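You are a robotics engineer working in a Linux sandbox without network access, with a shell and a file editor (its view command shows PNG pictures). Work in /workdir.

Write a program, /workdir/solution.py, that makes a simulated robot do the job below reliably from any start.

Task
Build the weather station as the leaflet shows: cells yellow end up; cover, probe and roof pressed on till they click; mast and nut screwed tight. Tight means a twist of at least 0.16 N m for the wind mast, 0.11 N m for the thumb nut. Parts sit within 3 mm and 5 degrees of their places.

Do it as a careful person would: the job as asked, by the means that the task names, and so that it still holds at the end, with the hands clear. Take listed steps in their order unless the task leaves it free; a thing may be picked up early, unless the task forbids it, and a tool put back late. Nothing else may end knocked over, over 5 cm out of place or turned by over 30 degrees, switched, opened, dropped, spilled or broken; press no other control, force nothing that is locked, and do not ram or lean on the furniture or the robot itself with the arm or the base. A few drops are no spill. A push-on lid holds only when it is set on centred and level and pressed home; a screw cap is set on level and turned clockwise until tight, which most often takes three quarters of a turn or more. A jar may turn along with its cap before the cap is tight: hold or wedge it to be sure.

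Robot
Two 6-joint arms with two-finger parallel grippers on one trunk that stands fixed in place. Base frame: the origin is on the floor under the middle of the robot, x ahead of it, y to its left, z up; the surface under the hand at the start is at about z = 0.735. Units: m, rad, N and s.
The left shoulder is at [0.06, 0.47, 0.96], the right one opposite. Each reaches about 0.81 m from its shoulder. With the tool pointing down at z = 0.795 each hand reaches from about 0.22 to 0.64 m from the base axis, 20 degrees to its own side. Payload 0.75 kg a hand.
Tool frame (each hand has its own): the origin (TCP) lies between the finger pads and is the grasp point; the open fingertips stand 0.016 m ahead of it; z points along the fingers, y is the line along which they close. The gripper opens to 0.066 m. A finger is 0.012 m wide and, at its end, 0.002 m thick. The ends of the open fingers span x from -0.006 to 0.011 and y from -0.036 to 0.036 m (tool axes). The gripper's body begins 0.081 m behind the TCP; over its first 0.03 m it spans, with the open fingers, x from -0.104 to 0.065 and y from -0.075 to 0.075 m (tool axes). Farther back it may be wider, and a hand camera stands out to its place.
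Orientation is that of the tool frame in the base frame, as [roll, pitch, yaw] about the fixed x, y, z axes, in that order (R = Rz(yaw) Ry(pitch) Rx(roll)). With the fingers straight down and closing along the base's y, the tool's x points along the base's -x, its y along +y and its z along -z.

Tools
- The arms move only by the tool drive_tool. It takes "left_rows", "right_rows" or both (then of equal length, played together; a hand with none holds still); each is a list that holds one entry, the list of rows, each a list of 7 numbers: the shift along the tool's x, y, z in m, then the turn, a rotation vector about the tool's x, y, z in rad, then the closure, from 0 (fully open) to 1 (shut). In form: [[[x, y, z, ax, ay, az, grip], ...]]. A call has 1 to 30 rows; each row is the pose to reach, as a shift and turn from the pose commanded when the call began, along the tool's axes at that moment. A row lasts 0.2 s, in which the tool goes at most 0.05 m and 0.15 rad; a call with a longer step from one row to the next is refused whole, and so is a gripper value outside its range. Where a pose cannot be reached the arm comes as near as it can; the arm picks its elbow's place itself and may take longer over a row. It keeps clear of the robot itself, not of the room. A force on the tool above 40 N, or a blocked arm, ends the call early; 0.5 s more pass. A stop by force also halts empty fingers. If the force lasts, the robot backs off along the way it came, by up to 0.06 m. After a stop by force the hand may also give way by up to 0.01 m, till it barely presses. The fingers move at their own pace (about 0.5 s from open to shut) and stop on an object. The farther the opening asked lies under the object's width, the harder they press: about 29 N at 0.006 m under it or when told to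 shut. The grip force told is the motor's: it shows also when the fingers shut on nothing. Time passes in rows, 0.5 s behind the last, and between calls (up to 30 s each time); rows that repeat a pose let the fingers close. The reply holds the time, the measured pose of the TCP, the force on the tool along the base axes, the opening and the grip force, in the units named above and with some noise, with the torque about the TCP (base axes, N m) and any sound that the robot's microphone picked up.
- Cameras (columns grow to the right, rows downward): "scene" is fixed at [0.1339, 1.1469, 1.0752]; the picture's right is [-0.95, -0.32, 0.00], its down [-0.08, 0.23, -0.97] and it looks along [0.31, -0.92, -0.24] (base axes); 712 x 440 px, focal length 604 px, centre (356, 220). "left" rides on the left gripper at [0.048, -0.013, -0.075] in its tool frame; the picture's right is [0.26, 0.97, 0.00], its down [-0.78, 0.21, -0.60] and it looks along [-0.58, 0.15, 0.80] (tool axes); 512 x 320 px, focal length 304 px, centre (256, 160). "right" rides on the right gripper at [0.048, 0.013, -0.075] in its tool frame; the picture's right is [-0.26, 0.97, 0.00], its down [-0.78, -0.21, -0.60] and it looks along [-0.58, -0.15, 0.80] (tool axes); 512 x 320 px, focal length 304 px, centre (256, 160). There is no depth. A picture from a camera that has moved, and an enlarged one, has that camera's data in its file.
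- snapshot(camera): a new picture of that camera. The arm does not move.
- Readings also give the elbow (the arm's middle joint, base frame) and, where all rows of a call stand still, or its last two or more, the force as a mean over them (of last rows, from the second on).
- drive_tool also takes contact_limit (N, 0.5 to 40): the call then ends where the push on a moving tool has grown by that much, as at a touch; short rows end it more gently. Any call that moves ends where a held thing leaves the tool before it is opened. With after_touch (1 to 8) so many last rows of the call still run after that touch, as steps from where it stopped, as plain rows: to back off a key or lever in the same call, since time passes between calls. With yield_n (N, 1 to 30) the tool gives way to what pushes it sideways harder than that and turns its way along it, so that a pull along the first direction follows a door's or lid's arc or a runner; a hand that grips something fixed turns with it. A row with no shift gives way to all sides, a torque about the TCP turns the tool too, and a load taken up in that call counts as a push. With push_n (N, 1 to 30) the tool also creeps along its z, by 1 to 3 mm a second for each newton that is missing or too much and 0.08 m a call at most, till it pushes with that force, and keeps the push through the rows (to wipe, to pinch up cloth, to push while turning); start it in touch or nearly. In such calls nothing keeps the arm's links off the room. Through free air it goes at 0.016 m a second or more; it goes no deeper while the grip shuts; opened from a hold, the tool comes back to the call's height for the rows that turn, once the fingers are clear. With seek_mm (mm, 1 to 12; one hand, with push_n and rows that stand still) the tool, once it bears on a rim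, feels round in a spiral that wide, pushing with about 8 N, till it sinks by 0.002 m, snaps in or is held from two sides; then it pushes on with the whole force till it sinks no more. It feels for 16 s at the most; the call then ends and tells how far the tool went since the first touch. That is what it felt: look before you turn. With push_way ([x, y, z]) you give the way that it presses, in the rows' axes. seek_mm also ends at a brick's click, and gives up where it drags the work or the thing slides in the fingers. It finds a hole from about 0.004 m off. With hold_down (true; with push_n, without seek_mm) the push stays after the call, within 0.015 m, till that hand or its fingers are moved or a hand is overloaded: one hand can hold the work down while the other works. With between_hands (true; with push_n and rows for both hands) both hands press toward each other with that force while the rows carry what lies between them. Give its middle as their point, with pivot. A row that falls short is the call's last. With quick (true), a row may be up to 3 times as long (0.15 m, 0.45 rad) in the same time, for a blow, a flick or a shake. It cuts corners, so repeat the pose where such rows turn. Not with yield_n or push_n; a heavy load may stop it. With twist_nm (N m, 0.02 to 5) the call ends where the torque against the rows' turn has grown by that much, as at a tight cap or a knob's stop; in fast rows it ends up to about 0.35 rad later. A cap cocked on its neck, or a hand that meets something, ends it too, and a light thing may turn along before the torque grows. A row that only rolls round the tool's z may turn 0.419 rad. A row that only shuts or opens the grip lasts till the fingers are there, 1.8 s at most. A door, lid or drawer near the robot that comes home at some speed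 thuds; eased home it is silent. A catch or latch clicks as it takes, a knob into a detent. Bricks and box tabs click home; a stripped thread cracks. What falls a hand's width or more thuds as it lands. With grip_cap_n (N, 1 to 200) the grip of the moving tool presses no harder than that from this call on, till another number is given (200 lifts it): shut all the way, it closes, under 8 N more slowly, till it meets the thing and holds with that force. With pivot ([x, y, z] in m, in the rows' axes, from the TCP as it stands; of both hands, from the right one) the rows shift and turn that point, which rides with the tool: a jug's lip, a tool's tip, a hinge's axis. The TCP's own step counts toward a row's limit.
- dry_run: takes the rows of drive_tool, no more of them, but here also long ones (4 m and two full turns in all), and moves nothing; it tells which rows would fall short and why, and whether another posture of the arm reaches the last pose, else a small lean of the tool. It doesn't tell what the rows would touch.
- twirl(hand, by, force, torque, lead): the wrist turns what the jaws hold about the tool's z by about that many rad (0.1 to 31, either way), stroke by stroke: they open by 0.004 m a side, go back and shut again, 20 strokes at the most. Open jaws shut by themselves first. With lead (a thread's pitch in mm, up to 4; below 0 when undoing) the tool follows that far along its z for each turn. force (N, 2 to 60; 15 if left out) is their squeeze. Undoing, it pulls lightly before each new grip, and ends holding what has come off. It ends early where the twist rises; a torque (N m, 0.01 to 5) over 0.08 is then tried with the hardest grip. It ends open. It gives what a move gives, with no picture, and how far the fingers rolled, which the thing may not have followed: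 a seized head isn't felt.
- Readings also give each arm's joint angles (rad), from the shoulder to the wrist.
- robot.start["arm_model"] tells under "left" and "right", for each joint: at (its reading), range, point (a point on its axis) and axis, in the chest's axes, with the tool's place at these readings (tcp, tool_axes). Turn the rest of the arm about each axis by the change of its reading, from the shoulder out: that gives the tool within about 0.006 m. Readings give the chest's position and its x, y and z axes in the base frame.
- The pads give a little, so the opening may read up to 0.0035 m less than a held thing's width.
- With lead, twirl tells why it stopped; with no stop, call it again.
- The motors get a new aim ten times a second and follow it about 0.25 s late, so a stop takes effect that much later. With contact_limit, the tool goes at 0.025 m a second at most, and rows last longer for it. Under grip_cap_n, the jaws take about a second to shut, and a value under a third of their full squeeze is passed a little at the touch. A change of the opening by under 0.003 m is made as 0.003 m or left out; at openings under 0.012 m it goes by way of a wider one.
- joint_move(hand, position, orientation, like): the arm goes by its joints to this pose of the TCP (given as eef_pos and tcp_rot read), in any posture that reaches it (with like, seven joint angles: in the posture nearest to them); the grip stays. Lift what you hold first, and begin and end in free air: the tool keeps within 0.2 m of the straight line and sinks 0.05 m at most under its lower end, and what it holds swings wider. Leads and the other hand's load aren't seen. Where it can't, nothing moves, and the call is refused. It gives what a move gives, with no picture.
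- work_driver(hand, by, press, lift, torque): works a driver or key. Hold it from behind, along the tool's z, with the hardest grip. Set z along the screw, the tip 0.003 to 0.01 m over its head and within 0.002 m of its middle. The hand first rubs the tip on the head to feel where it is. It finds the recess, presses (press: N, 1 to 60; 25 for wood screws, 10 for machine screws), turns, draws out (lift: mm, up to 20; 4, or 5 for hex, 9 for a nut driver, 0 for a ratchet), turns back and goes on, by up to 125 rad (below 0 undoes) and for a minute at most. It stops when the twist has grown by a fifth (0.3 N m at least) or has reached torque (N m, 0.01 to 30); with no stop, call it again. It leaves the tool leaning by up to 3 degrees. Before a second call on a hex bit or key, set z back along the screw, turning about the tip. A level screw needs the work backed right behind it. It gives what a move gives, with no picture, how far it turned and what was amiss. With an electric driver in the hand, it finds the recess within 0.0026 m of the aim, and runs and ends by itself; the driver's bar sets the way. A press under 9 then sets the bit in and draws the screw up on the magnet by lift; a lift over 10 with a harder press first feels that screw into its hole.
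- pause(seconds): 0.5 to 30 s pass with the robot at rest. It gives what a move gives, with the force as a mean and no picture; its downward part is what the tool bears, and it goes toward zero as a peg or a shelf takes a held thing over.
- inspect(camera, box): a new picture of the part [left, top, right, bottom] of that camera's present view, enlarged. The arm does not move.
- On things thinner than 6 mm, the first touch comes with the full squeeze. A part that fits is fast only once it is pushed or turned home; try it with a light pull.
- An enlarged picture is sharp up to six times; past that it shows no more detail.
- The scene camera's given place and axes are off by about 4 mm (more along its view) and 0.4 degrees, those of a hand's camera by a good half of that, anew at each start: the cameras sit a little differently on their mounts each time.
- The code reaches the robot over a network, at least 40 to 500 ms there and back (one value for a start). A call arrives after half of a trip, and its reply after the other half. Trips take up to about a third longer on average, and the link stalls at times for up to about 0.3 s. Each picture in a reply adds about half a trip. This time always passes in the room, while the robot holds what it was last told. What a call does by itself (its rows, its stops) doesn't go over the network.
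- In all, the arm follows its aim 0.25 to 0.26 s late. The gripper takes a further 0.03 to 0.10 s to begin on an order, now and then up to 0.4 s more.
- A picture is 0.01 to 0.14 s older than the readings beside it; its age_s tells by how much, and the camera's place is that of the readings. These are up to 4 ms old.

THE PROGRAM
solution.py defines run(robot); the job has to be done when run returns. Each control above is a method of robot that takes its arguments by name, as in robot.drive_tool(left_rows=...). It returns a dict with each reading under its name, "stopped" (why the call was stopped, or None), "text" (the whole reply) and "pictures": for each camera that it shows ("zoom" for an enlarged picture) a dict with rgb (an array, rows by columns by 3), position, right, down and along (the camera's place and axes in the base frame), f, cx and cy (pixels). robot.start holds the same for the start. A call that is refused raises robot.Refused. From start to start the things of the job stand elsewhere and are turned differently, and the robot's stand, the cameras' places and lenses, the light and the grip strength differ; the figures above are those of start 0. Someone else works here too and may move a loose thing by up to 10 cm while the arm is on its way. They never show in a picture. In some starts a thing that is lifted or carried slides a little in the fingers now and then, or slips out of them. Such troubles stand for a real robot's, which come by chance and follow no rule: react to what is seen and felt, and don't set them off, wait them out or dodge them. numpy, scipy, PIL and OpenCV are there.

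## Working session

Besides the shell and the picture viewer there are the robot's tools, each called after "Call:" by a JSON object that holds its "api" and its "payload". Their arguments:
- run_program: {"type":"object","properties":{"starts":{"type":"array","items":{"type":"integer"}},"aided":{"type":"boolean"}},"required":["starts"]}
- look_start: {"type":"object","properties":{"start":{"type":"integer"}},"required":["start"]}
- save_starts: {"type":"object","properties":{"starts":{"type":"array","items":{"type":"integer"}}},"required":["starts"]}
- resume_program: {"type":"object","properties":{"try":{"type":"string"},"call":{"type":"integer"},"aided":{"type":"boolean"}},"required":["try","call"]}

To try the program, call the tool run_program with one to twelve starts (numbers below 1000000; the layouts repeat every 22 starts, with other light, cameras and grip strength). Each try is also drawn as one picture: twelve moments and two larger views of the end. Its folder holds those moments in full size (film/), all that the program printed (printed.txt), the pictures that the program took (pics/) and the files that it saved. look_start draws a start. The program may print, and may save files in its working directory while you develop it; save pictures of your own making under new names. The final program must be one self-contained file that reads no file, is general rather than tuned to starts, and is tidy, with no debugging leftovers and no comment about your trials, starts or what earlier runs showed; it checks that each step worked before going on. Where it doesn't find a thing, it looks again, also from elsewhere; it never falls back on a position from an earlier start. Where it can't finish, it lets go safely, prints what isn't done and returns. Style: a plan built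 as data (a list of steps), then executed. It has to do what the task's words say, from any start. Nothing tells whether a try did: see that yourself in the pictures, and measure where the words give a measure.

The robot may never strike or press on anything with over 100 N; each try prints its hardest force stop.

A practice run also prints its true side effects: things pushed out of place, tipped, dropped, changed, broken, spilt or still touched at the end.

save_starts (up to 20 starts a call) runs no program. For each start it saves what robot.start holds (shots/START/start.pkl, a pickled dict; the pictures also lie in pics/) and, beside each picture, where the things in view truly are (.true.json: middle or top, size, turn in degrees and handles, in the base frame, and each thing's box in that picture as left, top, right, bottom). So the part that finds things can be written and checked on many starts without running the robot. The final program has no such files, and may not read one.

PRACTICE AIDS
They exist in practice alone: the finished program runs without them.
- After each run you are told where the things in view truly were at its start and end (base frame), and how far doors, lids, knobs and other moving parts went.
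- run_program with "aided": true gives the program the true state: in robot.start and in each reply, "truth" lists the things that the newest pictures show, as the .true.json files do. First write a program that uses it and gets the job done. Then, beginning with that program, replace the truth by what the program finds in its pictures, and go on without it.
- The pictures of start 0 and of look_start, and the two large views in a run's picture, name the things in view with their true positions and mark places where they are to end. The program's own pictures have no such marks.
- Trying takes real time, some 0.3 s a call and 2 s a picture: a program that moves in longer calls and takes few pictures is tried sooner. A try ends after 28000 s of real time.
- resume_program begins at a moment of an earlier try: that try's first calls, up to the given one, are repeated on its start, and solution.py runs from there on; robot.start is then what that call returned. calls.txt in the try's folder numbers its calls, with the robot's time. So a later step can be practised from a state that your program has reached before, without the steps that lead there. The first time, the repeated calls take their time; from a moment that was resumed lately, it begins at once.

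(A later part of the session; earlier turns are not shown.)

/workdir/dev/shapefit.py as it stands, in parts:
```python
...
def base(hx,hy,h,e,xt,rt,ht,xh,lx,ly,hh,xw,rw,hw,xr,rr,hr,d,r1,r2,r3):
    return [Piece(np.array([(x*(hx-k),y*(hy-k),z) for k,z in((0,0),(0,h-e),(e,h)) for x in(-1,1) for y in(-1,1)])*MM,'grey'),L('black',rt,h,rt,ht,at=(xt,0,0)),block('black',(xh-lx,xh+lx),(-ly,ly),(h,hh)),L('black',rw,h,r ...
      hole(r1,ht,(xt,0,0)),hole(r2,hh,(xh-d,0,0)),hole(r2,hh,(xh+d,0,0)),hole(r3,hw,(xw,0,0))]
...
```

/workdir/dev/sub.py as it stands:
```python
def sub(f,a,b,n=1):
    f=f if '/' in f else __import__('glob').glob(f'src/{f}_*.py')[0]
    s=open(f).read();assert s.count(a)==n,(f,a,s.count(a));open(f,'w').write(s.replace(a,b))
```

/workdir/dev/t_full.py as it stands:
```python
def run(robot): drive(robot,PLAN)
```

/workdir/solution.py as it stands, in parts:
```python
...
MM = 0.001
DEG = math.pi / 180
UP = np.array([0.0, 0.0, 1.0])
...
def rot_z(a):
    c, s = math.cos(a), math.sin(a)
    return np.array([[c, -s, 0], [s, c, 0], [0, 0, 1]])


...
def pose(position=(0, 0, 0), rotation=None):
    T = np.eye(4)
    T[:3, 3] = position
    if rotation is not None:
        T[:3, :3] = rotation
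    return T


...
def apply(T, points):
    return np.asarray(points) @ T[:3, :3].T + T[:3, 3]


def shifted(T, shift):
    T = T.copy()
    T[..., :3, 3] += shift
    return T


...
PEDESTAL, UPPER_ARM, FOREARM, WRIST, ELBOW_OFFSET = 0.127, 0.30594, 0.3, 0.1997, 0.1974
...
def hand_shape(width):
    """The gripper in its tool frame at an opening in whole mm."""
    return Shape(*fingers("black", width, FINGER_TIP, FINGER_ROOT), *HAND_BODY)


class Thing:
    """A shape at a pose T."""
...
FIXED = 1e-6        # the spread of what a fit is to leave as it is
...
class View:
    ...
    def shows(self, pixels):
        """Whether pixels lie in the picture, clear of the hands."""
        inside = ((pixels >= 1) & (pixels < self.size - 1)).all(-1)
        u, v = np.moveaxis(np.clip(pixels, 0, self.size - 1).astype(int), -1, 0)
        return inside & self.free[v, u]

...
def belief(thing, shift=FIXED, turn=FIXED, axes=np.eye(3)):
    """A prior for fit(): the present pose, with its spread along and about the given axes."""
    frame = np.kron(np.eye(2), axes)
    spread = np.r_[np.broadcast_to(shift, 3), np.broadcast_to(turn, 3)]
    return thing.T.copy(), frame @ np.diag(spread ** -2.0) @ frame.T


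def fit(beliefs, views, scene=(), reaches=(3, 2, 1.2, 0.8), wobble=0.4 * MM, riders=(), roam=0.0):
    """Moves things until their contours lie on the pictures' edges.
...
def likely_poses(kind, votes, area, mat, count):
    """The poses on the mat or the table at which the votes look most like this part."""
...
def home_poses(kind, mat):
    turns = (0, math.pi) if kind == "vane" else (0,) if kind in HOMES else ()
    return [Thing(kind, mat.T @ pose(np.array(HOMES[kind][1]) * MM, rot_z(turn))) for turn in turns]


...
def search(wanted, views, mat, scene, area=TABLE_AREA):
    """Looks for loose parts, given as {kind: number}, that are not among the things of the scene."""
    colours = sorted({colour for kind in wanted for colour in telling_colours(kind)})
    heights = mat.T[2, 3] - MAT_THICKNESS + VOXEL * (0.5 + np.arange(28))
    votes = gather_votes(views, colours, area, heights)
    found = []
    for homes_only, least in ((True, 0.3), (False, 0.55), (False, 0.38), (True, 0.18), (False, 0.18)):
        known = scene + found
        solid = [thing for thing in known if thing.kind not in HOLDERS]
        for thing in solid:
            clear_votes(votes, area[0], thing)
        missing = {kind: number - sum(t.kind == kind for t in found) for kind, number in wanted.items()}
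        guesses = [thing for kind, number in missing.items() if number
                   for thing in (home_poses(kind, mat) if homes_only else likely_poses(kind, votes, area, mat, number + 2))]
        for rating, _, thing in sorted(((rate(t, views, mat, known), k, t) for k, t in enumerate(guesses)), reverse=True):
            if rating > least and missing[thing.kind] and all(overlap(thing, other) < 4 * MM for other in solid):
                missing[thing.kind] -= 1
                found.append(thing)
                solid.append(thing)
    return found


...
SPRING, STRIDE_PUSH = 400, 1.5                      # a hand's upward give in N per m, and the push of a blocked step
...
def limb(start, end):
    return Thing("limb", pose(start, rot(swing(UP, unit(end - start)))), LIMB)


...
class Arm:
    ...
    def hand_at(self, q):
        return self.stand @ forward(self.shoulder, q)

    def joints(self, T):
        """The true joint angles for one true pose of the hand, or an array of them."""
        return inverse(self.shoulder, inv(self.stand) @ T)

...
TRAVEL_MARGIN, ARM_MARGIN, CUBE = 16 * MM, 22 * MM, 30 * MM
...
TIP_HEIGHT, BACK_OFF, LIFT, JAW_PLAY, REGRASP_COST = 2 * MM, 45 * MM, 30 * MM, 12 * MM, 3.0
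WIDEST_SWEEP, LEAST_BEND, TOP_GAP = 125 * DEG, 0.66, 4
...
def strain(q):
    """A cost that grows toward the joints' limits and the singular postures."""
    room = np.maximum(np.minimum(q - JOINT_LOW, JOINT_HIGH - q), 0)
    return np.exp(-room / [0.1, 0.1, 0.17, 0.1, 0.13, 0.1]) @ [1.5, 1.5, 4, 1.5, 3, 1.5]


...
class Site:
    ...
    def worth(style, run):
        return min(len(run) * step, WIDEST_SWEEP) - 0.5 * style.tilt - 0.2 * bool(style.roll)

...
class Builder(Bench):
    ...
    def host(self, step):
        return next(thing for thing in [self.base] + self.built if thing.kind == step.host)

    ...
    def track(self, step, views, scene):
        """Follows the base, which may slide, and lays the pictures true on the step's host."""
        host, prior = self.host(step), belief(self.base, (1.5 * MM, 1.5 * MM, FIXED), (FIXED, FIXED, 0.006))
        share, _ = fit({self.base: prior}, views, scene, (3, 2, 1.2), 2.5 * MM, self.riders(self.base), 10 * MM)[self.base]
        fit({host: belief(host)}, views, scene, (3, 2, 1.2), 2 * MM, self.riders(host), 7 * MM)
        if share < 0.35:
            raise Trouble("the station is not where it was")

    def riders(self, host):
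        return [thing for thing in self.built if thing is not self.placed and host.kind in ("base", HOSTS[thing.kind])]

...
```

```bash
cd /workdir; cat src/d_calib.py src/g_room.py src/h_grasp.py; awk 'length>120{print FILENAME": "FNR": "$0}' solution.py
```

```text
# --------------------------------------------------------------- calibration

def find_tracks(views):
    """Features that several views share, as lists of (view index, ray)."""
    sift, found = cv2.SIFT_create(nfeatures=700, contrastThreshold=0.025), []
    for view in views:
        grey = cv2.cvtColor(view.rgb, cv2.COLOR_RGB2GRAY)
        grey = cv2.resize(grey, None, fx=2, fy=2, interpolation=cv2.INTER_CUBIC)
        free = cv2.resize(view.free.astype(np.uint8), grey.shape[::-1])
        keys, traits = sift.detectAndCompute(grey, cv2.erode(free, np.ones((13, 13))))
        pixels = (np.array([k.pt for k in keys]).reshape(-1, 2) + 0.25) / 2
        found.append(((pixels - view.centre) / view.f, traits))
    parent, matcher = {}, cv2.BFMatcher()

    def root(node):
        while parent.setdefault(node, node) != node:
            parent[node] = node = parent[parent[node]]
        return node

    for i, j in itertools.combinations(range(len(views)), 2):
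        (rays_i, traits_i), (rays_j, traits_j) = found[i], found[j]
        if min(len(rays_i), len(rays_j)) < 15 or views[i].T[:3, 2] @ views[j].T[:3, 2] < 0.7:
            continue
        pairs = np.array([(a.queryIdx, a.trainIdx) for a, b in matcher.knnMatch(traits_i, traits_j, k=2)
                          if a.distance < 0.65 * b.distance])
        if len(pairs) < 12:
            continue
        _, good = cv2.findEssentialMat(rays_i[pairs[:, 0]], rays_j[pairs[:, 1]], np.eye(3),
                                       cv2.RANSAC, 0.995, 0.7 / views[i].f)
        if good is not None and good.sum() >= 10:
            for a, b in pairs[good.ravel() > 0]:
                parent[root((i, a))] = root((j, b))
    groups = {}
    for node in list(parent):
        groups.setdefault(root(node), []).append(node)
    return [[(i, found[i][0][k]) for i, k in group] for group in groups.values()
            if 3 <= len(group) == len({i for i, _ in group})]


def triangulate(rays):
    """The point nearest to (origin, direction) rays."""
    A, b = np.eye(3) * 1e-9, np.zeros(3)
    for origin, direction in rays:
        M = np.eye(3) - np.outer(unit(direction), unit(direction))
        A, b = A + M, b + M @ origin
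    return np.linalg.solve(A, b)


def seat_camera(arm, views):
    """Finds where the camera sits on its hand from the fingertips that all views show."""
    mean = View(np.mean([v.rgb for v in views], 0, np.float32), views[0].f, views[0].centre, arm.mount)
    ends = [p.points[p.points[:, 2] > 0] for p in fingers("shade", arm.width / MM, FINGER_TIP)]
    mean.free = mean.cover(ends, grow=60)
    tips = Thing("fingers", np.eye(4), Shape(*fingers("shade", arm.width / MM, FINGER_TIP)))
    support, _ = fit({tips: belief(tips, 4 * MM, 0.003)}, [mean], (), (7, 5, 3, 2, 1, 0.6), 1e-6)[tips]
    if support < 0.6:
        raise Trouble(f"the {arm.name} camera does not show its fingertips")
    arm.mount = inv(tips.T) @ arm.mount


def calibrate(arms, views, tracks, levelling=None):
    """Bundle adjustment: finds each arm's errors, and moves the views to their true places.

    `levelling` is a motion of the whole scene after which the features' heights are right.
    """
    points = np.array([triangulate([(views[i].T[:3, 3], views[i].T[:3, :3] @ np.r_[ray, 1]) for i, ray in t])
                       for t in tracks]).reshape(-1, 3)
    keep = (points[:, 2] > 0.6) & (points[:, 2] < 1.1) & (np.abs(points[:, :2]).max(1) < 1.2)
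    tracks, points = [t for t, k in zip(tracks, keep) if k], points[keep]
    if len(tracks) < 100:
        raise Trouble("the survey pictures share too few features to calibrate the arms")
    of_view = np.array([i for t in tracks for i, _ in t])
    of_point = np.array([j for j, t in enumerate(tracks) for _ in t])
    seen = np.array([ray for t in tracks for _, ray in t])
    n, m, f = len(views), len(tracks), views[0].f
    cameras = np.array([view.T for view in views])
    heights = None if levelling is None else apply(levelling, points)[:, 2]
    spread = np.r_[0.02, 0.02, 0.02, 0.06, 0.06, 0.1, [0.3 * MM] * 3, [0.005] * 3, [1.5 * MM] * 3, 0.012, 0.012]
    errors = np.array([arm.errors for arm in arms])
    stiffness = np.r_[[0.3 * MM] * 3, [0.05 * DEG] * 3] ** -2.0
    size = 6 * n + errors.size

    for turn in range(0 if heights is None else 14, 24):
        R, offset = cameras[of_view, :3, :3], points[of_point] - cameras[of_view, :3, 3]
        local = np.einsum("nji,nj->ni", R, offset)
        miss = (local[:, :2] / local[:, 2:] - seen) * f
        weight = 1 / (1 + (miss ** 2).sum(1) / max(0.4, 12 * 0.78 ** turn) ** 2) / 0.5 ** 2
        lens = np.zeros((len(seen), 2, 3))
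        lens[:, 0, 0] = lens[:, 1, 1] = f / local[:, 2]
        lens[:, :, 2] = -f * local[:, :2] / local[:, 2:] ** 2
        by_point = lens @ R.transpose(0, 2, 1)
        by_camera = np.concatenate([-by_point, by_point @ skew(offset)], 2)
        wp = by_point.transpose(0, 2, 1) * weight[:, None, None]
        wc = by_camera.transpose(0, 2, 1) * weight[:, None, None]
        Hp, gp, mixed = np.tile(100 * np.eye(3), (m, 1, 1)), np.zeros((m, 3)), np.zeros((n, m, 6, 3))
        np.add.at(Hp, of_point, wp @ by_point)
        np.add.at(gp, of_point, (wp @ miss[..., None])[..., 0])
        if heights is not None:
            firmness = 1 / ((2 * MM) ** 2 + (points[:, 2] - heights) ** 2)
            Hp[:, 2, 2] += firmness
            gp[:, 2] += firmness * (points[:, 2] - heights)
        mixed[of_view, of_point] = wc @ by_point
        Hp = np.linalg.inv(Hp)
        reduced = (mixed @ Hp).transpose(0, 2, 1, 3).reshape(6 * n, -1)
        mixed = mixed.transpose(0, 2, 1, 3).reshape(6 * n, -1)
        H, g = np.zeros((size, size)), np.zeros(size)
        H[:6 * n, :6 * n], g[:6 * n] = -reduced @ mixed.T, -reduced @ gp.ravel()
        H[6 * n:, 6 * n:] = np.diag(np.tile(spread ** -2.0, len(arms)))
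        g[6 * n:] = (errors / spread ** 2).ravel()
        for i, view in enumerate(views):
            own, mine, a = np.arange(6 * i, 6 * i + 6), of_view == i, arms.index(view.arm)
            H[np.ix_(own, own)] += (wc[mine] @ by_camera[mine]).sum(0)
            g[own] += (wc[mine] @ miss[mine][..., None]).sum(0).ravel()
            model = view.arm.camera_at(view.q, errors[a])
            slopes = [difference(model, view.arm.camera_at(view.q, errors[a] + d)) / 1e-4
                      for d in 1e-4 * np.eye(len(spread))]
            J = np.c_[np.eye(6), -np.array(slopes).T]
            both = np.r_[own, 6 * n + a * len(spread) + np.arange(len(spread))]
            H[np.ix_(both, both)] += J.T * stiffness @ J
            g[both] += J.T * stiffness @ difference(model, cameras[i])
        step = -np.linalg.solve(H, g)
        points -= (Hp @ (gp + (mixed.T @ step[:6 * n]).reshape(m, 3))[..., None])[..., 0]
        errors += step[6 * n:].reshape(errors.shape)
        for T, d in zip(cameras, step[:6 * n].reshape(n, 6)):
            T[:] = pose(T[:3, 3] + d[:3], rot(d[3:]) @ T[:3, :3])
    if np.median(np.linalg.norm(miss, axis=1)) > 0.8:
        raise Trouble("the arms' calibration did not settle")
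    for arm, error in zip(arms, errors):
        arm.adopt(error)
    for view, T in zip(views, cameras):
        view.T = T


# ------------------------------------------------------------- keeping clear

# How far the fingertips, finger roots and parts of the gripper's body keep off things.
HAND_MARGINS = np.array([1.2, 1.2, 4, 4, 7, 9, 7, 4]) * MM
TRAVEL_MARGIN, ARM_MARGIN, CUBE = 16 * MM, 22 * MM, 30 * MM
TRUNK = Shape(block("black", (0, 220), (-700, 700), (735, 850)),
              *[lathe("black", (140, 850), (140, 930), at=(60, y, 0), sides=12) for y in (470, -470)])


class Room:
    """What one arm has to keep clear of: points on things, and the ground under them."""

    def __init__(self, arm, mat, things, other=None):
        self.arm, self.mat = arm, mat
        x, y = mat.shape.points[:, :2].max(0)
        corners = np.array([(x, y, 0), (-x, y, 0), (-x, -y, 0), (x, -y, 0), (x, y, 0)])
        rim = np.vstack([np.linspace(a, b, 200) for a, b in zip(corners, corners[1:])])
        clouds = [(apply(mat.T, rim), 0), (TRUNK.skin, 0)] + [(apply(t.T, t.shape.skin), 0) for t in things]
        clouds += [(apply(t.T, t.shape.skin[::4]), ARM_MARGIN) for t in (other.body() if other else ())]
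        self.points = np.vstack([points for points, _ in clouds])
        self.padding = np.concatenate([np.full(len(points), padding) for points, padding in clouds])
        cubes = np.floor(self.points / CUBE).astype(int)
        _, first, number = np.unique(cubes @ [1, 1000, 1000000], return_index=True, return_inverse=True)
        self.centres = (cubes[first] + 0.5) * CUBE
        self.members = np.split(np.argsort(number), np.cumsum(np.bincount(number))[:-1])
        self.reaches = np.array([0.87 * CUBE + self.padding[m].max() for m in self.members])

    def gap(self, piece, T, horizon, ground=True):
        """How far a solid is from everything, up to the horizon."""
        normals = T[:3, :3] @ piece.planes[:, :3].T
        offsets = piece.planes[:, 3] - T[:3, 3] @ normals
        gap = min(horizon, heights_over_ground(apply(T, piece.points), self.mat).min()) if ground else horizon
        near = np.flatnonzero(np.linalg.norm(self.centres - apply(T, piece.middle), axis=1)
                              < piece.radius + self.reaches + gap)
        near = near[(self.centres[near] @ normals + offsets).max(1) < self.reaches[near] + gap]
        if len(near):
            index = np.concatenate([self.members[k] for k in near])
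            gap = min(gap, ((self.points[index] @ normals + offsets).max(1) - self.padding[index]).min())
        return gap

    def spare(self, q, width, enough, load=None, grip=None, low=False, least=0.0):
        """The room that hand, forearm and load have beyond their margins; exact between `least` and `enough`.

        With `low`, the fingertips may come down to the ground.
        """
        T, (elbow, wrist, _) = self.arm.hand_at(q), arm_points(self.arm.shoulder, q)
        solids = [(piece, T, margin) for piece, margin in zip(hand_shape(round(width / MM)).solids, HAND_MARGINS)]
        solids.append((LIMB.solids[0], limb(elbow, wrist).T, 10 * MM))
        solids += [(piece, T @ grip, 0.0) for piece in (load.shape.solids if load else ())]
        for k, (piece, place, margin) in enumerate(solids):
            enough = min(enough, self.gap(piece, place, enough + margin + 1e-9, k > 1 or not low) - margin)
            if enough < least:
                break
        return enough

    def route(self, goal, chance):
        """Joint waypoints from where the arm is to the goal, or None."""
        arm, start = self.arm, self.arm.q
        spare = lambda q, least: self.spare(q, arm.width, TRAVEL_MARGIN, arm.load, arm.grip, least=least)
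        ends = [(arm.hand_at(q)[:3, 3], spare(q, -math.inf) - 3 * MM) for q in (start, goal)]

        def clear(q):
            ways = [(room, norm(arm.hand_at(q)[:3, 3] - end)) for end, room in ends]
            need = min(TRAVEL_MARGIN - 1e-6, *(max(room + 0.12 * way, min(room + 0.5 * (way - LIFT), 0)) for room, way in ways))
            return spare(q, need) >= need

        def joined(a, b):
            count = 2 + int(np.abs(b - a) @ [0.7, 0.7, 0.5, 0.15, 0.2, 0.1] / 0.02)
            shares = np.linspace(0, 1, count + 1)[1:-1]
            return all(clear(a + share * (b - a)) for share in sorted(shares, key=lambda s: (s * 4.1) % 1))

        def raised(q):
            T = arm.hand_at(q)
            lifts = [UP * up - T[:3, 2] * back for up, back in ((0.04, 0), (0.03, 0.04), (0.09, 0.03), (0.15, 0.06))]
            return [arm.joints(shifted(T, lift)) for lift in lifts]

        def drawn_in():
            hands = [arm.hand_at(q) for q in (start, goal)]
            top = max(T[2, 3] for T in hands) + 0.015
            return [arm.joints(shifted(T, (-back, 0, top - T[2, 3]))) for back in (0.09, 0.13) for T in hands if arm.load]

        def random_vias():
            for _ in range(60):
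                q = start + chance.uniform(0, 1) * (goal - start) + chance.normal(0, 0.25, 6)
                T = arm.hand_at(q)
                T[2, 3] = chance.uniform(0.92, 1.15)
                yield arm.joints(T)

        if joined(start, goal):
            return [goal]
        trees = [[start]], [[goal]]
        for via in itertools.chain(drawn_in(), raised(start), raised(goal), random_vias()):
            if not (arm.in_range(via) and clear(via)):
                continue
            links = [next((path + [via] for path in tree[:12] if joined(path[-1], via)), None) for tree in trees]
            if all(links):
                return links[0][1:] + links[1][-2::-1]
            for tree, link in zip(trees, links):
                tree += [link] if link else []
        return None


# ------------------------------------------------------------ choosing grasps

PAD = np.array([3.5, 0, 9]) * MM        # the point between the pads that is set on a part's axis
TIP_HEIGHT, BACK_OFF, LIFT, JAW_PLAY, REGRASP_COST = 2 * MM, 45 * MM, 30 * MM, 12 * MM, 3.0
WIDEST_SWEEP, LEAST_BEND, TOP_GAP = 125 * DEG, 0.66, 4
TILTS = (0, 10, 20, 28, 35, 40, 44, 48, 51, 54, 57, 61, 66, 73, 80, 90, 100)
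# Where a part may be held: the jaws' span and the height of the fingers' lowest corner on it (mm),
# and, if it is not round there, the azimuth from which the hand comes.  With no span, shut fingers press on it.
GRIPS = {
    "cell": [(14, 36, None)], "cover": [(28, 35.5, 0), (46.6, 35.5, 90)], "probe": [(13.6, 56, None)],
    "louvre": [(52, 2, None)], "roof": [(52, 2, None)], "tube": [(34, 42, None)], "funnel": [(52, 21, None)],
    "mast": [(18, 70, None)], "rotor": [(21.6, 20, None)], "ring": [(22, 2, None)], "vane": [(22, 14, None)],
    "nut": [(26, 2.5, None)], "mast collar": [(27.6, 13, None)],
    "temp socket": [(29.6, 28.5, None)], "rain socket": [(42.8, 31, None)],
} | {f"{kind} top": [(0, SHAPES[kind].height / MM + TOP_GAP, None)] for kind in ("cell", "cover", "probe", "roof")}
SOCKETS = {"temp socket": TEMP * MM, "rain socket": RAIN * MM}
# The same for lying parts, with heights from their axis; then the place along that axis,
# and whether the jaws close on the part's ends.
LYING_GRIPS = {
    "cell": [(14, -5, None, 24, False), (47.6, -5, None, 23.8, True)],
    "cover": [(46.6, 0, 90, 27, False), (28, 6, 0, 27, False), (54.2, 3, 90, 27.1, True), (54.2, 13, 0, 27.1, True)],
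    "probe": [(13.6, -4.8, None, 36, False)], "tube": [(34, -7, None, 35, False)],
    "mast": [(18, -6, None, 60, False), (18, -6, None, 80, False)],
}


@dataclass(frozen=True)
class Style:
    """A way to hold a part, whatever its turn about its own axis; lengths in mm."""
    tilt: float
    roll: float
    span: float
    low: float
    azimuth: float
    along: float = None
    endwise: bool = False

    @property
    def opening(self):
        return min(self.span * MM + JAW_PLAY, FULL_OPENING) if self.span else 0.0

    def grip(self):
        """The hand's pose in the part's frame, at azimuth zero."""
        height = self.low + 5.3 * abs(math.sin(self.tilt)) + 6 * abs(math.cos(self.tilt))
        grip = pose((0, 0, height * MM), pointing(0, self.tilt, self.roll)) @ pose(-PAD)
        if self.along is None:
            return grip
        return pose((0, 0, self.along * MM), rot_y(90 * DEG) @ rot_z(90 * DEG * self.endwise)) @ grip

    @property
    def azimuths(self):
        if self.azimuth is None:
            return np.arange(0, 1 if self.endwise else 360, 7.5) * DEG
        return self.azimuth * DEG + np.array([0, math.pi])


@functools.cache
def styles(spot):
    ways = list(itertools.product(TILTS, GRIPS[spot]))
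    ways += itertools.product(range(-56, 57, 7), LYING_GRIPS.get(spot, ()))
    return [Style(tilt * DEG, roll, *grip) for tilt, grip in ways for roll in (0, math.pi)]


@functools.cache
def grips(spot):
    """All poses of the hand in a part's frame, and the number of each one's style."""
    found = [(pose((SOCKETS.get(spot, 0), 0, 0), rot_z(azimuth)) @ style.grip, number)
             for number, style in enumerate(styles(spot)) for azimuth in style.azimuths]
    return tuple(np.array(column) for column in zip(*found))


@dataclass
class Hold:
    """A hand's pose in a part's frame, and the shift along its own axes by which it gets clear of the part."""
    cost: float
    arm: Arm = None
    style: Style = None
    grip: np.ndarray = None
    away: np.ndarray = None


def strain(q):
    """A cost that grows toward the joints' limits and the singular postures."""
    room = np.maximum(np.minimum(q - JOINT_LOW, JOINT_HIGH - q), 0)
    return np.exp(-room / [0.1, 0.1, 0.17, 0.1, 0.13, 0.1]) @ [1.5, 1.5, 4, 1.5, 3, 1.5]


def ground_lift(hands, openings, mat):
    """How far each of these poses has to be raised to keep the fingertips off the ground."""
    tips = np.vstack([piece.points for piece in hand_shape(0).solids[:2]])
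    outward = np.repeat([[0, 0.5, 0], [0, -0.5, 0]], len(tips) // 2, 0)
    tips = np.concatenate([tips + outward * (openings - less)[:, None, None] for less in (0, JAW_PLAY)], 1)
    heights = heights_over_ground(tips @ hands[:, :3, :3].transpose(0, 2, 1) + hands[:, None, :3, 3], mat)
    return np.maximum(TIP_HEIGHT - heights.min(1), 0)


class Site:
    """A pose at which a part is taken or set down, with the best hold there for each arm and style.

    `rise` is the way straight up from there, and `end` a pose to which the part is turned before it is let go.
    With `spins`, the part may come to stand there turned any way about its axis.  `spot` names other GRIPS
    than the part's usual ones.
    """

    def __init__(self, thing, rooms, rise=LIFT, end=None, spins=False, spot=None):
        self.thing, self.rooms, self.rise, self.spins = thing, rooms, rise, spins
        self.end = thing.T if end is None else end
        self.sweep = round(norm(difference(thing.T, self.end)[3:]), 3)
        self.styles, self.holds = styles(spot or thing.kind), {}
        T, (local, numbers) = thing.T, grips(spot or thing.kind)
        hands = (T if thing.kind in ("cover", "base") else T @ pose(rotation=rot_z(heading(T[2, :2])))) @ local
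        level = (np.abs(hands[:, 2, 1]) < 0.3) & (hands[:, 2, 2] < -0.25)
        self.hands, self.numbers = hands[level], numbers[level]
        self.costs = np.full((len(rooms), len(self.styles)), math.inf)      # too low, until checked
        for row, arm in zip(self.costs, rooms):
            costs, numbers, *_ = self.options(arm, self.hands, self.numbers)
            np.minimum.at(row, numbers, costs)

    def swept(self, hands, share=1.0):
        return between(self.thing.T, self.end, share) @ inv(self.thing.T) @ hands

    def options(self, arm, hands, numbers):
        """The holds within the arm's range: costs, style numbers, poses, ways out and the joint angles passed."""
        near = arm.in_range(arm.joints(hands))
        hands, numbers = hands[near], numbers[near]
        opening, fuss = np.array([(s.opening, 0.3 * bool(s.roll) + s.endwise) for s in self.styles])[numbers].T
        lift = ground_lift(hands, opening, self.rooms[arm].mat)
        hands = shifted(hands, lift[:, None] * UP)
        last, found = self.swept(hands), []
        poses = [hands, shifted(hands, UP * self.rise), shifted(hands, UP * self.rise / 2)]
        poses += [self.swept(hands, 0.5), last] if self.sweep else []
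        slant = 2 * (hands[:, 2, 2] + 1) + (hands[:, 2, 1] / 0.2) ** 2 + fuss
        for back, up, extra in ((BACK_OFF, 0, 0), (0, LIFT, 0.3), (1.7 * BACK_OFF, 0, 0.4)):
            away = up * UP - back * last[:, :3, 2]
            paths = arm.joints(np.stack(poses + [shifted(last, away / 2), shifted(last, away)], 1))
            good = arm.in_range(paths).all(1) & (np.ptp(paths, axis=1).max(1) < 1 + 2 * self.sweep) & (lift < 5 * MM)
            idle = np.clip(1 - (paths[:, 2, 1] - paths[:, 1, 1]) / (0.25 * self.rise), 0, 3)    # a shoulder at rest sticks
            costs = slant + extra + idle + (strain(paths[:, 0]) + strain(paths).max(1)) / 2
            away = np.einsum("ni,nij->nj", away, last[:, :3, :3])
            found.append([column[good] for column in (costs, numbers, hands, away, paths)])
        return [np.concatenate(column) for column in zip(*found)]

    def fits(self, hand, style, away):
        """Whether the fingers can get to the part and close on it without meeting the rest of it."""
        tests = [(1, 0.0, 4 * MM)]
        if not (self.spins and self.thing.kind in ("rotor", "vane")):
            tests += [(0, (style.span + 4) * MM, 0.2 * MM)] + [(share, style.opening, 2 * MM) for share in (0, 0.3, 0.6)]
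        return all(hand_shape(round(width / MM)).distance(
            apply(inv(hand @ pose(share * away)) @ self.thing.T, self.thing.shape.skin)).min() > margin
            for share, width, margin in tests)

    def best(self, arm, style, hands):
        """The cheapest hold, among these poses of the hand, that is within reach and clear."""
        room, best = self.rooms[arm], Hold(math.inf)
        options = zip(*self.options(arm, hands, np.full(len(hands), self.styles.index(style))))
        for cost, _, hand, away, path in sorted(options, key=lambda option: option[0]):
            spare = 10 * MM if cost < best.cost else 0
            for q in path:
                spare = room.spare(q, style.opening, spare, low=True) if spare > 0 else 0
            cost += 2.5 * (1 - spare / (10 * MM)) ** 2
            if spare > 0 and cost < best.cost and self.fits(hand, style, away) \
                    and room.spare(path[-1], 0, 3 * MM) >= 3 * MM:
                best = Hold(cost, arm, style, inv(self.thing.T) @ hand, away)
        return best

    def check(self, key):
        """Works out one entry of the costs in full; tells whether that was still to do."""
        if key in self.holds:
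            return False
        side, number = divmod(key, len(self.styles))
        self.holds[key] = self.best(list(self.rooms)[side], self.styles[number], self.hands[self.numbers == number])
        self.costs.flat[key] = self.holds[key].cost
        return True


def cheapest_way(start, goal, stages):
    """The cheapest way to carry a part to its goal, if need be by way of stages: its cost and its legs.

    A leg is the hold that takes the part, and the site that it goes to.
    """
    sites = [start, goal] + stages
    while True:
        costs = np.array([site.costs.ravel() for site in sites])
        rests = [np.where(np.arange(len(sites)) == 1, 0, math.inf)]
        for _ in range(3):
            via = (costs + (costs + rests[-1][:, None]).min(0)).min(1) + REGRASP_COST
            rests.append(np.r_[math.inf, 0, via[2:]])
        here, legs, total = 0, [], (costs[0] + costs + rests[-1][:, None]).min()
        while here != 1 and total < math.inf:
            following, key = divmod(int(np.argmin(costs[here] + costs + rests.pop()[:, None])), costs.shape[1])
            legs.append((sites[here], sites[following], key))
            here = following
        ends = [(site, key) for *pair, key in legs for site in pair]
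        if not any(site.check(key) for site, key in ends[:1] + ends[::-1]):
            return total, [(a.holds[key], b) for a, b, key in legs]


def first_leg(start, goal, stages):
    cost, legs = cheapest_way(start, goal, [])
    if cost > REGRASP_COST + 2:
        cost, legs = cheapest_way(start, goal, stages())
    if not legs:
        raise Trouble(f"no hand can bring the {start.thing.kind} to its place")
    return legs[0]


def best_hold(site):
    _, legs = cheapest_way(site, site, [])
    if not legs:
        raise Trouble(f"no hand can get at the {site.thing.kind}")
    return legs[0][0]


def widest_sweep(site):
    """The hold from which a hand can go farthest round a standing part, and the two ends of that way."""
    step, axis, ways = 3 * DEG, site.thing.T[:3, 3], []

    def longest(free):
        labels, count = ndimage.label(free)
        return max((np.flatnonzero(labels == k + 1) for k in range(count)), key=len, default=np.zeros(0, int))

    def worth(style, run):
        return min(len(run) * step, WIDEST_SWEEP) - 0.5 * style.tilt - 0.2 * bool(style.roll)

    for arm, style in itertools.product(site.rooms, site.styles):
        azimuths = heading(axis - arm.shoulder) + np.arange(-30, 31) * step
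        hands = np.array([pose(axis, rot_z(azimuth)) for azimuth in azimuths]) @ style.grip
        qs = arm.joints(hands)
        free = arm.in_range(qs) & (strain(qs) < 1.6) & (qs[:, 2] > LEAST_BEND)
        free &= np.abs(np.gradient(qs, axis=0)).max(1) < 3 * step
        if style.along is None and style.tilt < 70 * DEG:
            ways.append((worth(style, longest(free)), arm, style, hands, qs, free))
    best = -math.inf, None
    for bound, arm, style, hands, qs, free in sorted(ways, key=lambda way: -way[0]):
        if bound > best[0]:
            run = longest([ok and site.rooms[arm].spare(q, style.opening, 2 * MM) >= 2 * MM for ok, q in zip(free, qs)])
            if len(run) > 3 and worth(style, run) > best[0]:
                for k in run[len(run) // 2], run[-2], run[1]:
                    hold = site.best(arm, style, hands[k:k + 1])
                    if hold.arm:
                        best = worth(style, run), (hold, *np.clip((run[[-1, 0]] - k) * step, -WIDEST_SWEEP, WIDEST_SWEEP))
                        break
    if best[1] is None:
        raise Trouble(f"no hand can turn the {site.thing.kind}")
    return best[1]
solution.py: 160:     upper = np.arctan2(out, z) - np.arccos(np.minimum((UPPER_ARM ** 2 + span ** 2 - FOREARM ** 2) / (2 * UPPER_ARM * span), 1))
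solution.py: 162:     (cb, cf), (sb, sf), (ex, ey, ez) = np.cos([base, fore]), np.sin([base, fore]), np.moveaxis(T[..., :3, :3], (-2, -1), (0, 1))
solution.py: 932:     """Above zero if the cover's rim stands out from its inside at the foot and not at the head; zero if no end shows."""
solution.py: 1011:                    for thing in (home_poses(kind, mat) if homes_only else likely_poses(kind, votes, area, mat, number + 2))]
solution.py: 1012:         for rating, _, thing in sorted(((rate(t, views, mat, known), k, t) for k, t in enumerate(guesses)), reverse=True):
solution.py: 1144:         return [Thing("hand", self.hand, hand_shape(round(self.width / MM))), limb(elbow, wrist), limb(self.shoulder, elbow)]
solution.py: 1225:         way = np.where(end - above > [0, -0.004, 0, 0, 0, 0], 1, -1)      # a shoulder that hardly turns comes from above
solution.py: 1237:         """Comes down on a pose until a point of the hand is within a tolerance (x, y, z); tells whether it got there."""
solution.py: 1269:             force = min(1.25 * force + 1.2, force + 3) if stuck else max(force - SPRING * (headway - stride), 0.0) * (force > 0)
solution.py: 1400:             need = min(TRAVEL_MARGIN - 1e-6, *(max(room + 0.12 * way, min(room + 0.5 * (way - LIFT), 0)) for room, way in ways))
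solution.py: 1416:             return [arm.joints(shifted(T, (-back, 0, top - T[2, 3]))) for back in (0.09, 0.13) for T in hands if arm.load]
solution.py: 1576:             idle = np.clip(1 - (paths[:, 2, 1] - paths[:, 1, 1]) / (0.25 * self.rise), 0, 3)    # a shoulder at rest sticks
solution.py: 1586:             tests += [(0, (style.span + 4) * MM, 0.2 * MM)] + [(share, style.opening, 2 * MM) for share in (0, 0.3, 0.6)]
solution.py: 1680:                         best = worth(style, run), (hold, *np.clip((run[[-1, 0]] - k) * step, -WIDEST_SWEEP, WIDEST_SWEEP))
solution.py: 1835:         mounts = np.array([pose((0, 0, -d), rot_z(roll)) for d, roll in zip(distances, itertools.cycle((0, -0.6, 0.6)))])
solution.py: 1845:         for azimuth, rise in itertools.product(np.arange(0, 360, 12) * DEG, np.array([14, 22, 31, 41, 52, 64, 80]) * DEG):
solution.py: 1849:             costs = ((rise - elevation) / 0.5) ** 2 + 4 * distances + 0.4 * strain(qs) + 0.12 * np.abs(qs - arm.q).max(1)
solution.py: 2007:         return pose(apply(self.host(step).T, np.array(step.place) * MM + height * UP), self.base.T[:3, :3] @ rot_z(turn))
solution.py: 2048:         share, _ = fit({self.base: prior}, views, scene, (3, 2, 1.2), 2.5 * MM, self.riders(self.base), 10 * MM)[self.base]
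solution.py: 2336:         """Draws the probe upright by the topmost part, as a click may leave it leaning; tells whether it was upright."""
```

```bash
cd /workdir; cat > /tmp/ed.py <<'EOF'
exec(open('dev/sub.py').read())
sub('a','''    upper = np.arctan2(out, z) - np.arccos(np.minimum((UPPER_ARM ** 2 + span ** 2 - FOREARM ** 2) / (2 * UPPER_ARM * span), 1))
''','''    bend = np.arccos(np.minimum((UPPER_ARM ** 2 + span ** 2 - FOREARM ** 2) / (2 * UPPER_ARM * span), 1))
    upper = np.arctan2(out, z) - bend
''')
sub('a','''    (cb, cf), (sb, sf), (ex, ey, ez) = np.cos([base, fore]), np.sin([base, fore]), np.moveaxis(T[..., :3, :3], (-2, -1), (0, 1))
''','''    (cb, cf), (sb, sf) = np.cos([base, fore]), np.sin([base, fore])
    ex, ey, ez = np.moveaxis(T[..., :3, :3], (-2, -1), (0, 1))
''')
sub('e','''    """Above zero if the cover's rim stands out from its inside at the foot and not at the head; zero if no end shows."""''',
'''    """Above zero if the cover shows a rim round a hollow at its foot, or none at its head; zero if no end shows."""''')
sub('e','''        guesses = [thing for kind, number in missing.items() if number
                   for thing in (home_poses(kind, mat) if homes_only else likely_poses(kind, votes, area, mat, number + 2))]
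        for rating, _, thing in sorted(((rate(t, views, mat, known), k, t) for k, t in enumerate(guesses)), reverse=True):
''','''        guesses = [thing for kind, number in missing.items() if number for thing in
                   (home_poses(kind, mat) if homes_only else likely_poses(kind, votes, area, mat, number + 2))]
        rated = [(rate(thing, views, mat, known), k, thing) for k, thing in enumerate(guesses)]
        for rating, _, thing in sorted(rated, reverse=True):
''')
sub('f','''        return [Thing("hand", self.hand, hand_shape(round(self.width / MM))), limb(elbow, wrist), limb(self.shoulder, elbow)]
''','''        hand = Thing("hand", self.hand, hand_shape(round(self.width / MM)))
        return [hand, limb(elbow, wrist), limb(self.shoulder, elbow)]
''')
sub('f','''1, -1)      # a shoulder that hardly turns comes from above''','''1, -1)  # a shoulder that hardly turns comes from above''')
sub('f','''        """Comes down on a pose until a point of the hand is within a tolerance (x, y, z); tells whether it got there."""''',
'''        """Comes down on a pose until a point of the hand is within a tolerance (x, y, z); tells whether it is."""''')
sub('f','''            force = min(1.25 * force + 1.2, force + 3) if stuck else max(force - SPRING * (headway - stride), 0.0) * (force > 0)
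''','''            if stuck:
                force = min(1.25 * force + 1.2, force + 3)
            elif force:
                force = max(force - SPRING * (headway - stride), 0.0)
''')
sub('g','''            need = min(TRAVEL_MARGIN - 1e-6, *(max(room + 0.12 * way, min(room + 0.5 * (way - LIFT), 0)) for room, way in ways))
''','''            near_ends = [max(room + 0.12 * way, min(room + 0.5 * (way - LIFT), 0)) for room, way in ways]
            need = min(TRAVEL_MARGIN - 1e-6, *near_ends)
''')
sub('g','''            hands = [arm.hand_at(q) for q in (start, goal)]
            top = max(T[2, 3] for T in hands) + 0.015
            return [arm.joints(shifted(T, (-back, 0, top - T[2, 3]))) for back in (0.09, 0.13) for T in hands if arm.load]
''','''            hands, backs = [arm.hand_at(q) for q in (start, goal)], (0.09, 0.13) if arm.load else ()
            top = max(T[2, 3] for T in hands) + 0.015
            return [arm.joints(shifted(T, (-back, 0, top - T[2, 3]))) for back in backs for T in hands]
''')
sub('h','''            idle = np.clip(1 - (paths[:, 2, 1] - paths[:, 1, 1]) / (0.25 * self.rise), 0, 3)    # a shoulder at rest sticks
''','''            dip = (paths[:, 2, 1] - paths[:, 1, 1]) / self.rise
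            idle = np.clip(1 - 4 * dip, 0, 3)       # a shoulder at rest sticks
''')
sub('h','''            tests += [(0, (style.span + 4) * MM, 0.2 * MM)] + [(share, style.opening, 2 * MM) for share in (0, 0.3, 0.6)]
''','''            tests += [(0, (style.span + 4) * MM, 0.2 * MM)]
            tests += [(share, style.opening, 2 * MM) for share in (0, 0.3, 0.6)]
''')
sub('h','''                        best = worth(style, run), (hold, *np.clip((run[[-1, 0]] - k) * step, -WIDEST_SWEEP, WIDEST_SWEEP))
''','''                        back, forth = np.clip((run[[-1, 0]] - k) * step, -WIDEST_SWEEP, WIDEST_SWEEP)
                        best = worth(style, run), (hold, back, forth)
''')
sub('i','''        mounts = np.array([pose((0, 0, -d), rot_z(roll)) for d, roll in zip(distances, itertools.cycle((0, -0.6, 0.6)))])
''','''        rolls, rises = itertools.cycle((0, -0.6, 0.6)), np.array([14, 22, 31, 41, 52, 64, 80]) * DEG
        mounts = np.array([pose((0, 0, -distance), rot_z(roll)) for distance, roll in zip(distances, rolls)])
''')
sub('i','''np.arange(0, 360, 12) * DEG, np.array([14, 22, 31, 41, 52, 64, 80]) * DEG):''','''np.arange(0, 360, 12) * DEG, rises):''')
sub('i','''            costs = ((rise - elevation) / 0.5) ** 2 + 4 * distances + 0.4 * strain(qs) + 0.12 * np.abs(qs - arm.q).max(1)
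''','''            costs = 4 * distances + 0.4 * strain(qs) + 0.12 * np.abs(qs - arm.q).max(1) + 4 * (rise - elevation) ** 2
''')
sub('k','''        return pose(apply(self.host(step).T, np.array(step.place) * MM + height * UP), self.base.T[:3, :3] @ rot_z(turn))
''','''        place = apply(self.host(step).T, np.array(step.place) * MM + height * UP)
        return pose(place, self.base.T[:3, :3] @ rot_z(turn))
''')
sub('k','''        host, prior = self.host(step), belief(self.base, (1.5 * MM, 1.5 * MM, FIXED), (FIXED, FIXED, 0.006))
''','''        base, host = self.base, self.host(step)
        prior = belief(base, (1.5 * MM, 1.5 * MM, FIXED), (FIXED, FIXED, 0.006))
''')
sub('k','''        share, _ = fit({self.base: prior}, views, scene, (3, 2, 1.2), 2.5 * MM, self.riders(self.base), 10 * MM)[self.base]
''','''        share, _ = fit({base: prior}, views, scene, (3, 2, 1.2), 2.5 * MM, self.riders(base), 10 * MM)[base]
''')
sub('k','''as a click may leave it leaning; tells whether it was upright."""''','''as a click may leave it leaning; tells whether it was so."""''')
sub('k','''        """Draws the probe upright by the topmost part, as a click may leave it leaning; tells whether it was so."""''','''        """Tells whether the probe stands upright; if a click has left it leaning, draws it up by the topmost part."""''')
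sub('d','''    keep = (points[:, 2] > 0.6)''','''    near = (points[:, 2] > 0.6)''')
sub('d','''zip(tracks, keep) if k], points[keep]''','''zip(tracks, near) if k], points[near]''')
EOF
python3 /tmp/ed.py; python3 dev/build.py final; python3 dev/lint.py; awk 'length>120{print FILENAME": "FNR": "$0}' solution.py; cat dev/build.py dev/t_full.py; grep -n "print(" solution.py
```

```text
2492 lines
unused ['_', 'run']
unused methods []
unknown attrs []
# usage: build.py tail.py [checkpoint.pkl]   |  build.py final
import sys,glob,base64,zlib
s=''.join(open(f).read() for f in sorted(glob.glob('src/*.py')))
if sys.argv[1]!='final':
    ck=base64.b64encode(zlib.compress(open(sys.argv[2],'rb').read())).decode() if len(sys.argv)>2 else ''
    s+=open('dev/harness.py').read()+open('dev/x_common.py').read()+f'CK={ck!r}\n'+open(sys.argv[1]).read()
else: s=''.join(l for l in s.splitlines(True) if not l.strip().startswith(('note(','keep(')) and not l.rstrip().endswith('# dev'))
compile(s,'solution.py','exec');open('solution.py','w').write(s);print(len(s.splitlines()),'lines')
def run(robot): drive(robot,PLAN)
2476:                print(f"{step.part}: {mishap}")
2485:                print(f"withdrawing: {mishap}")
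2492:    print("Not done: " + ", ".join(step.part for step in left) if left else "The weather station is built.")
```

```bash
cd /workdir; rm -rf dev/src_046; cp -r src dev/src_046; python3 dev/build.py dev/t_full.py
```

```text
2643 lines
```

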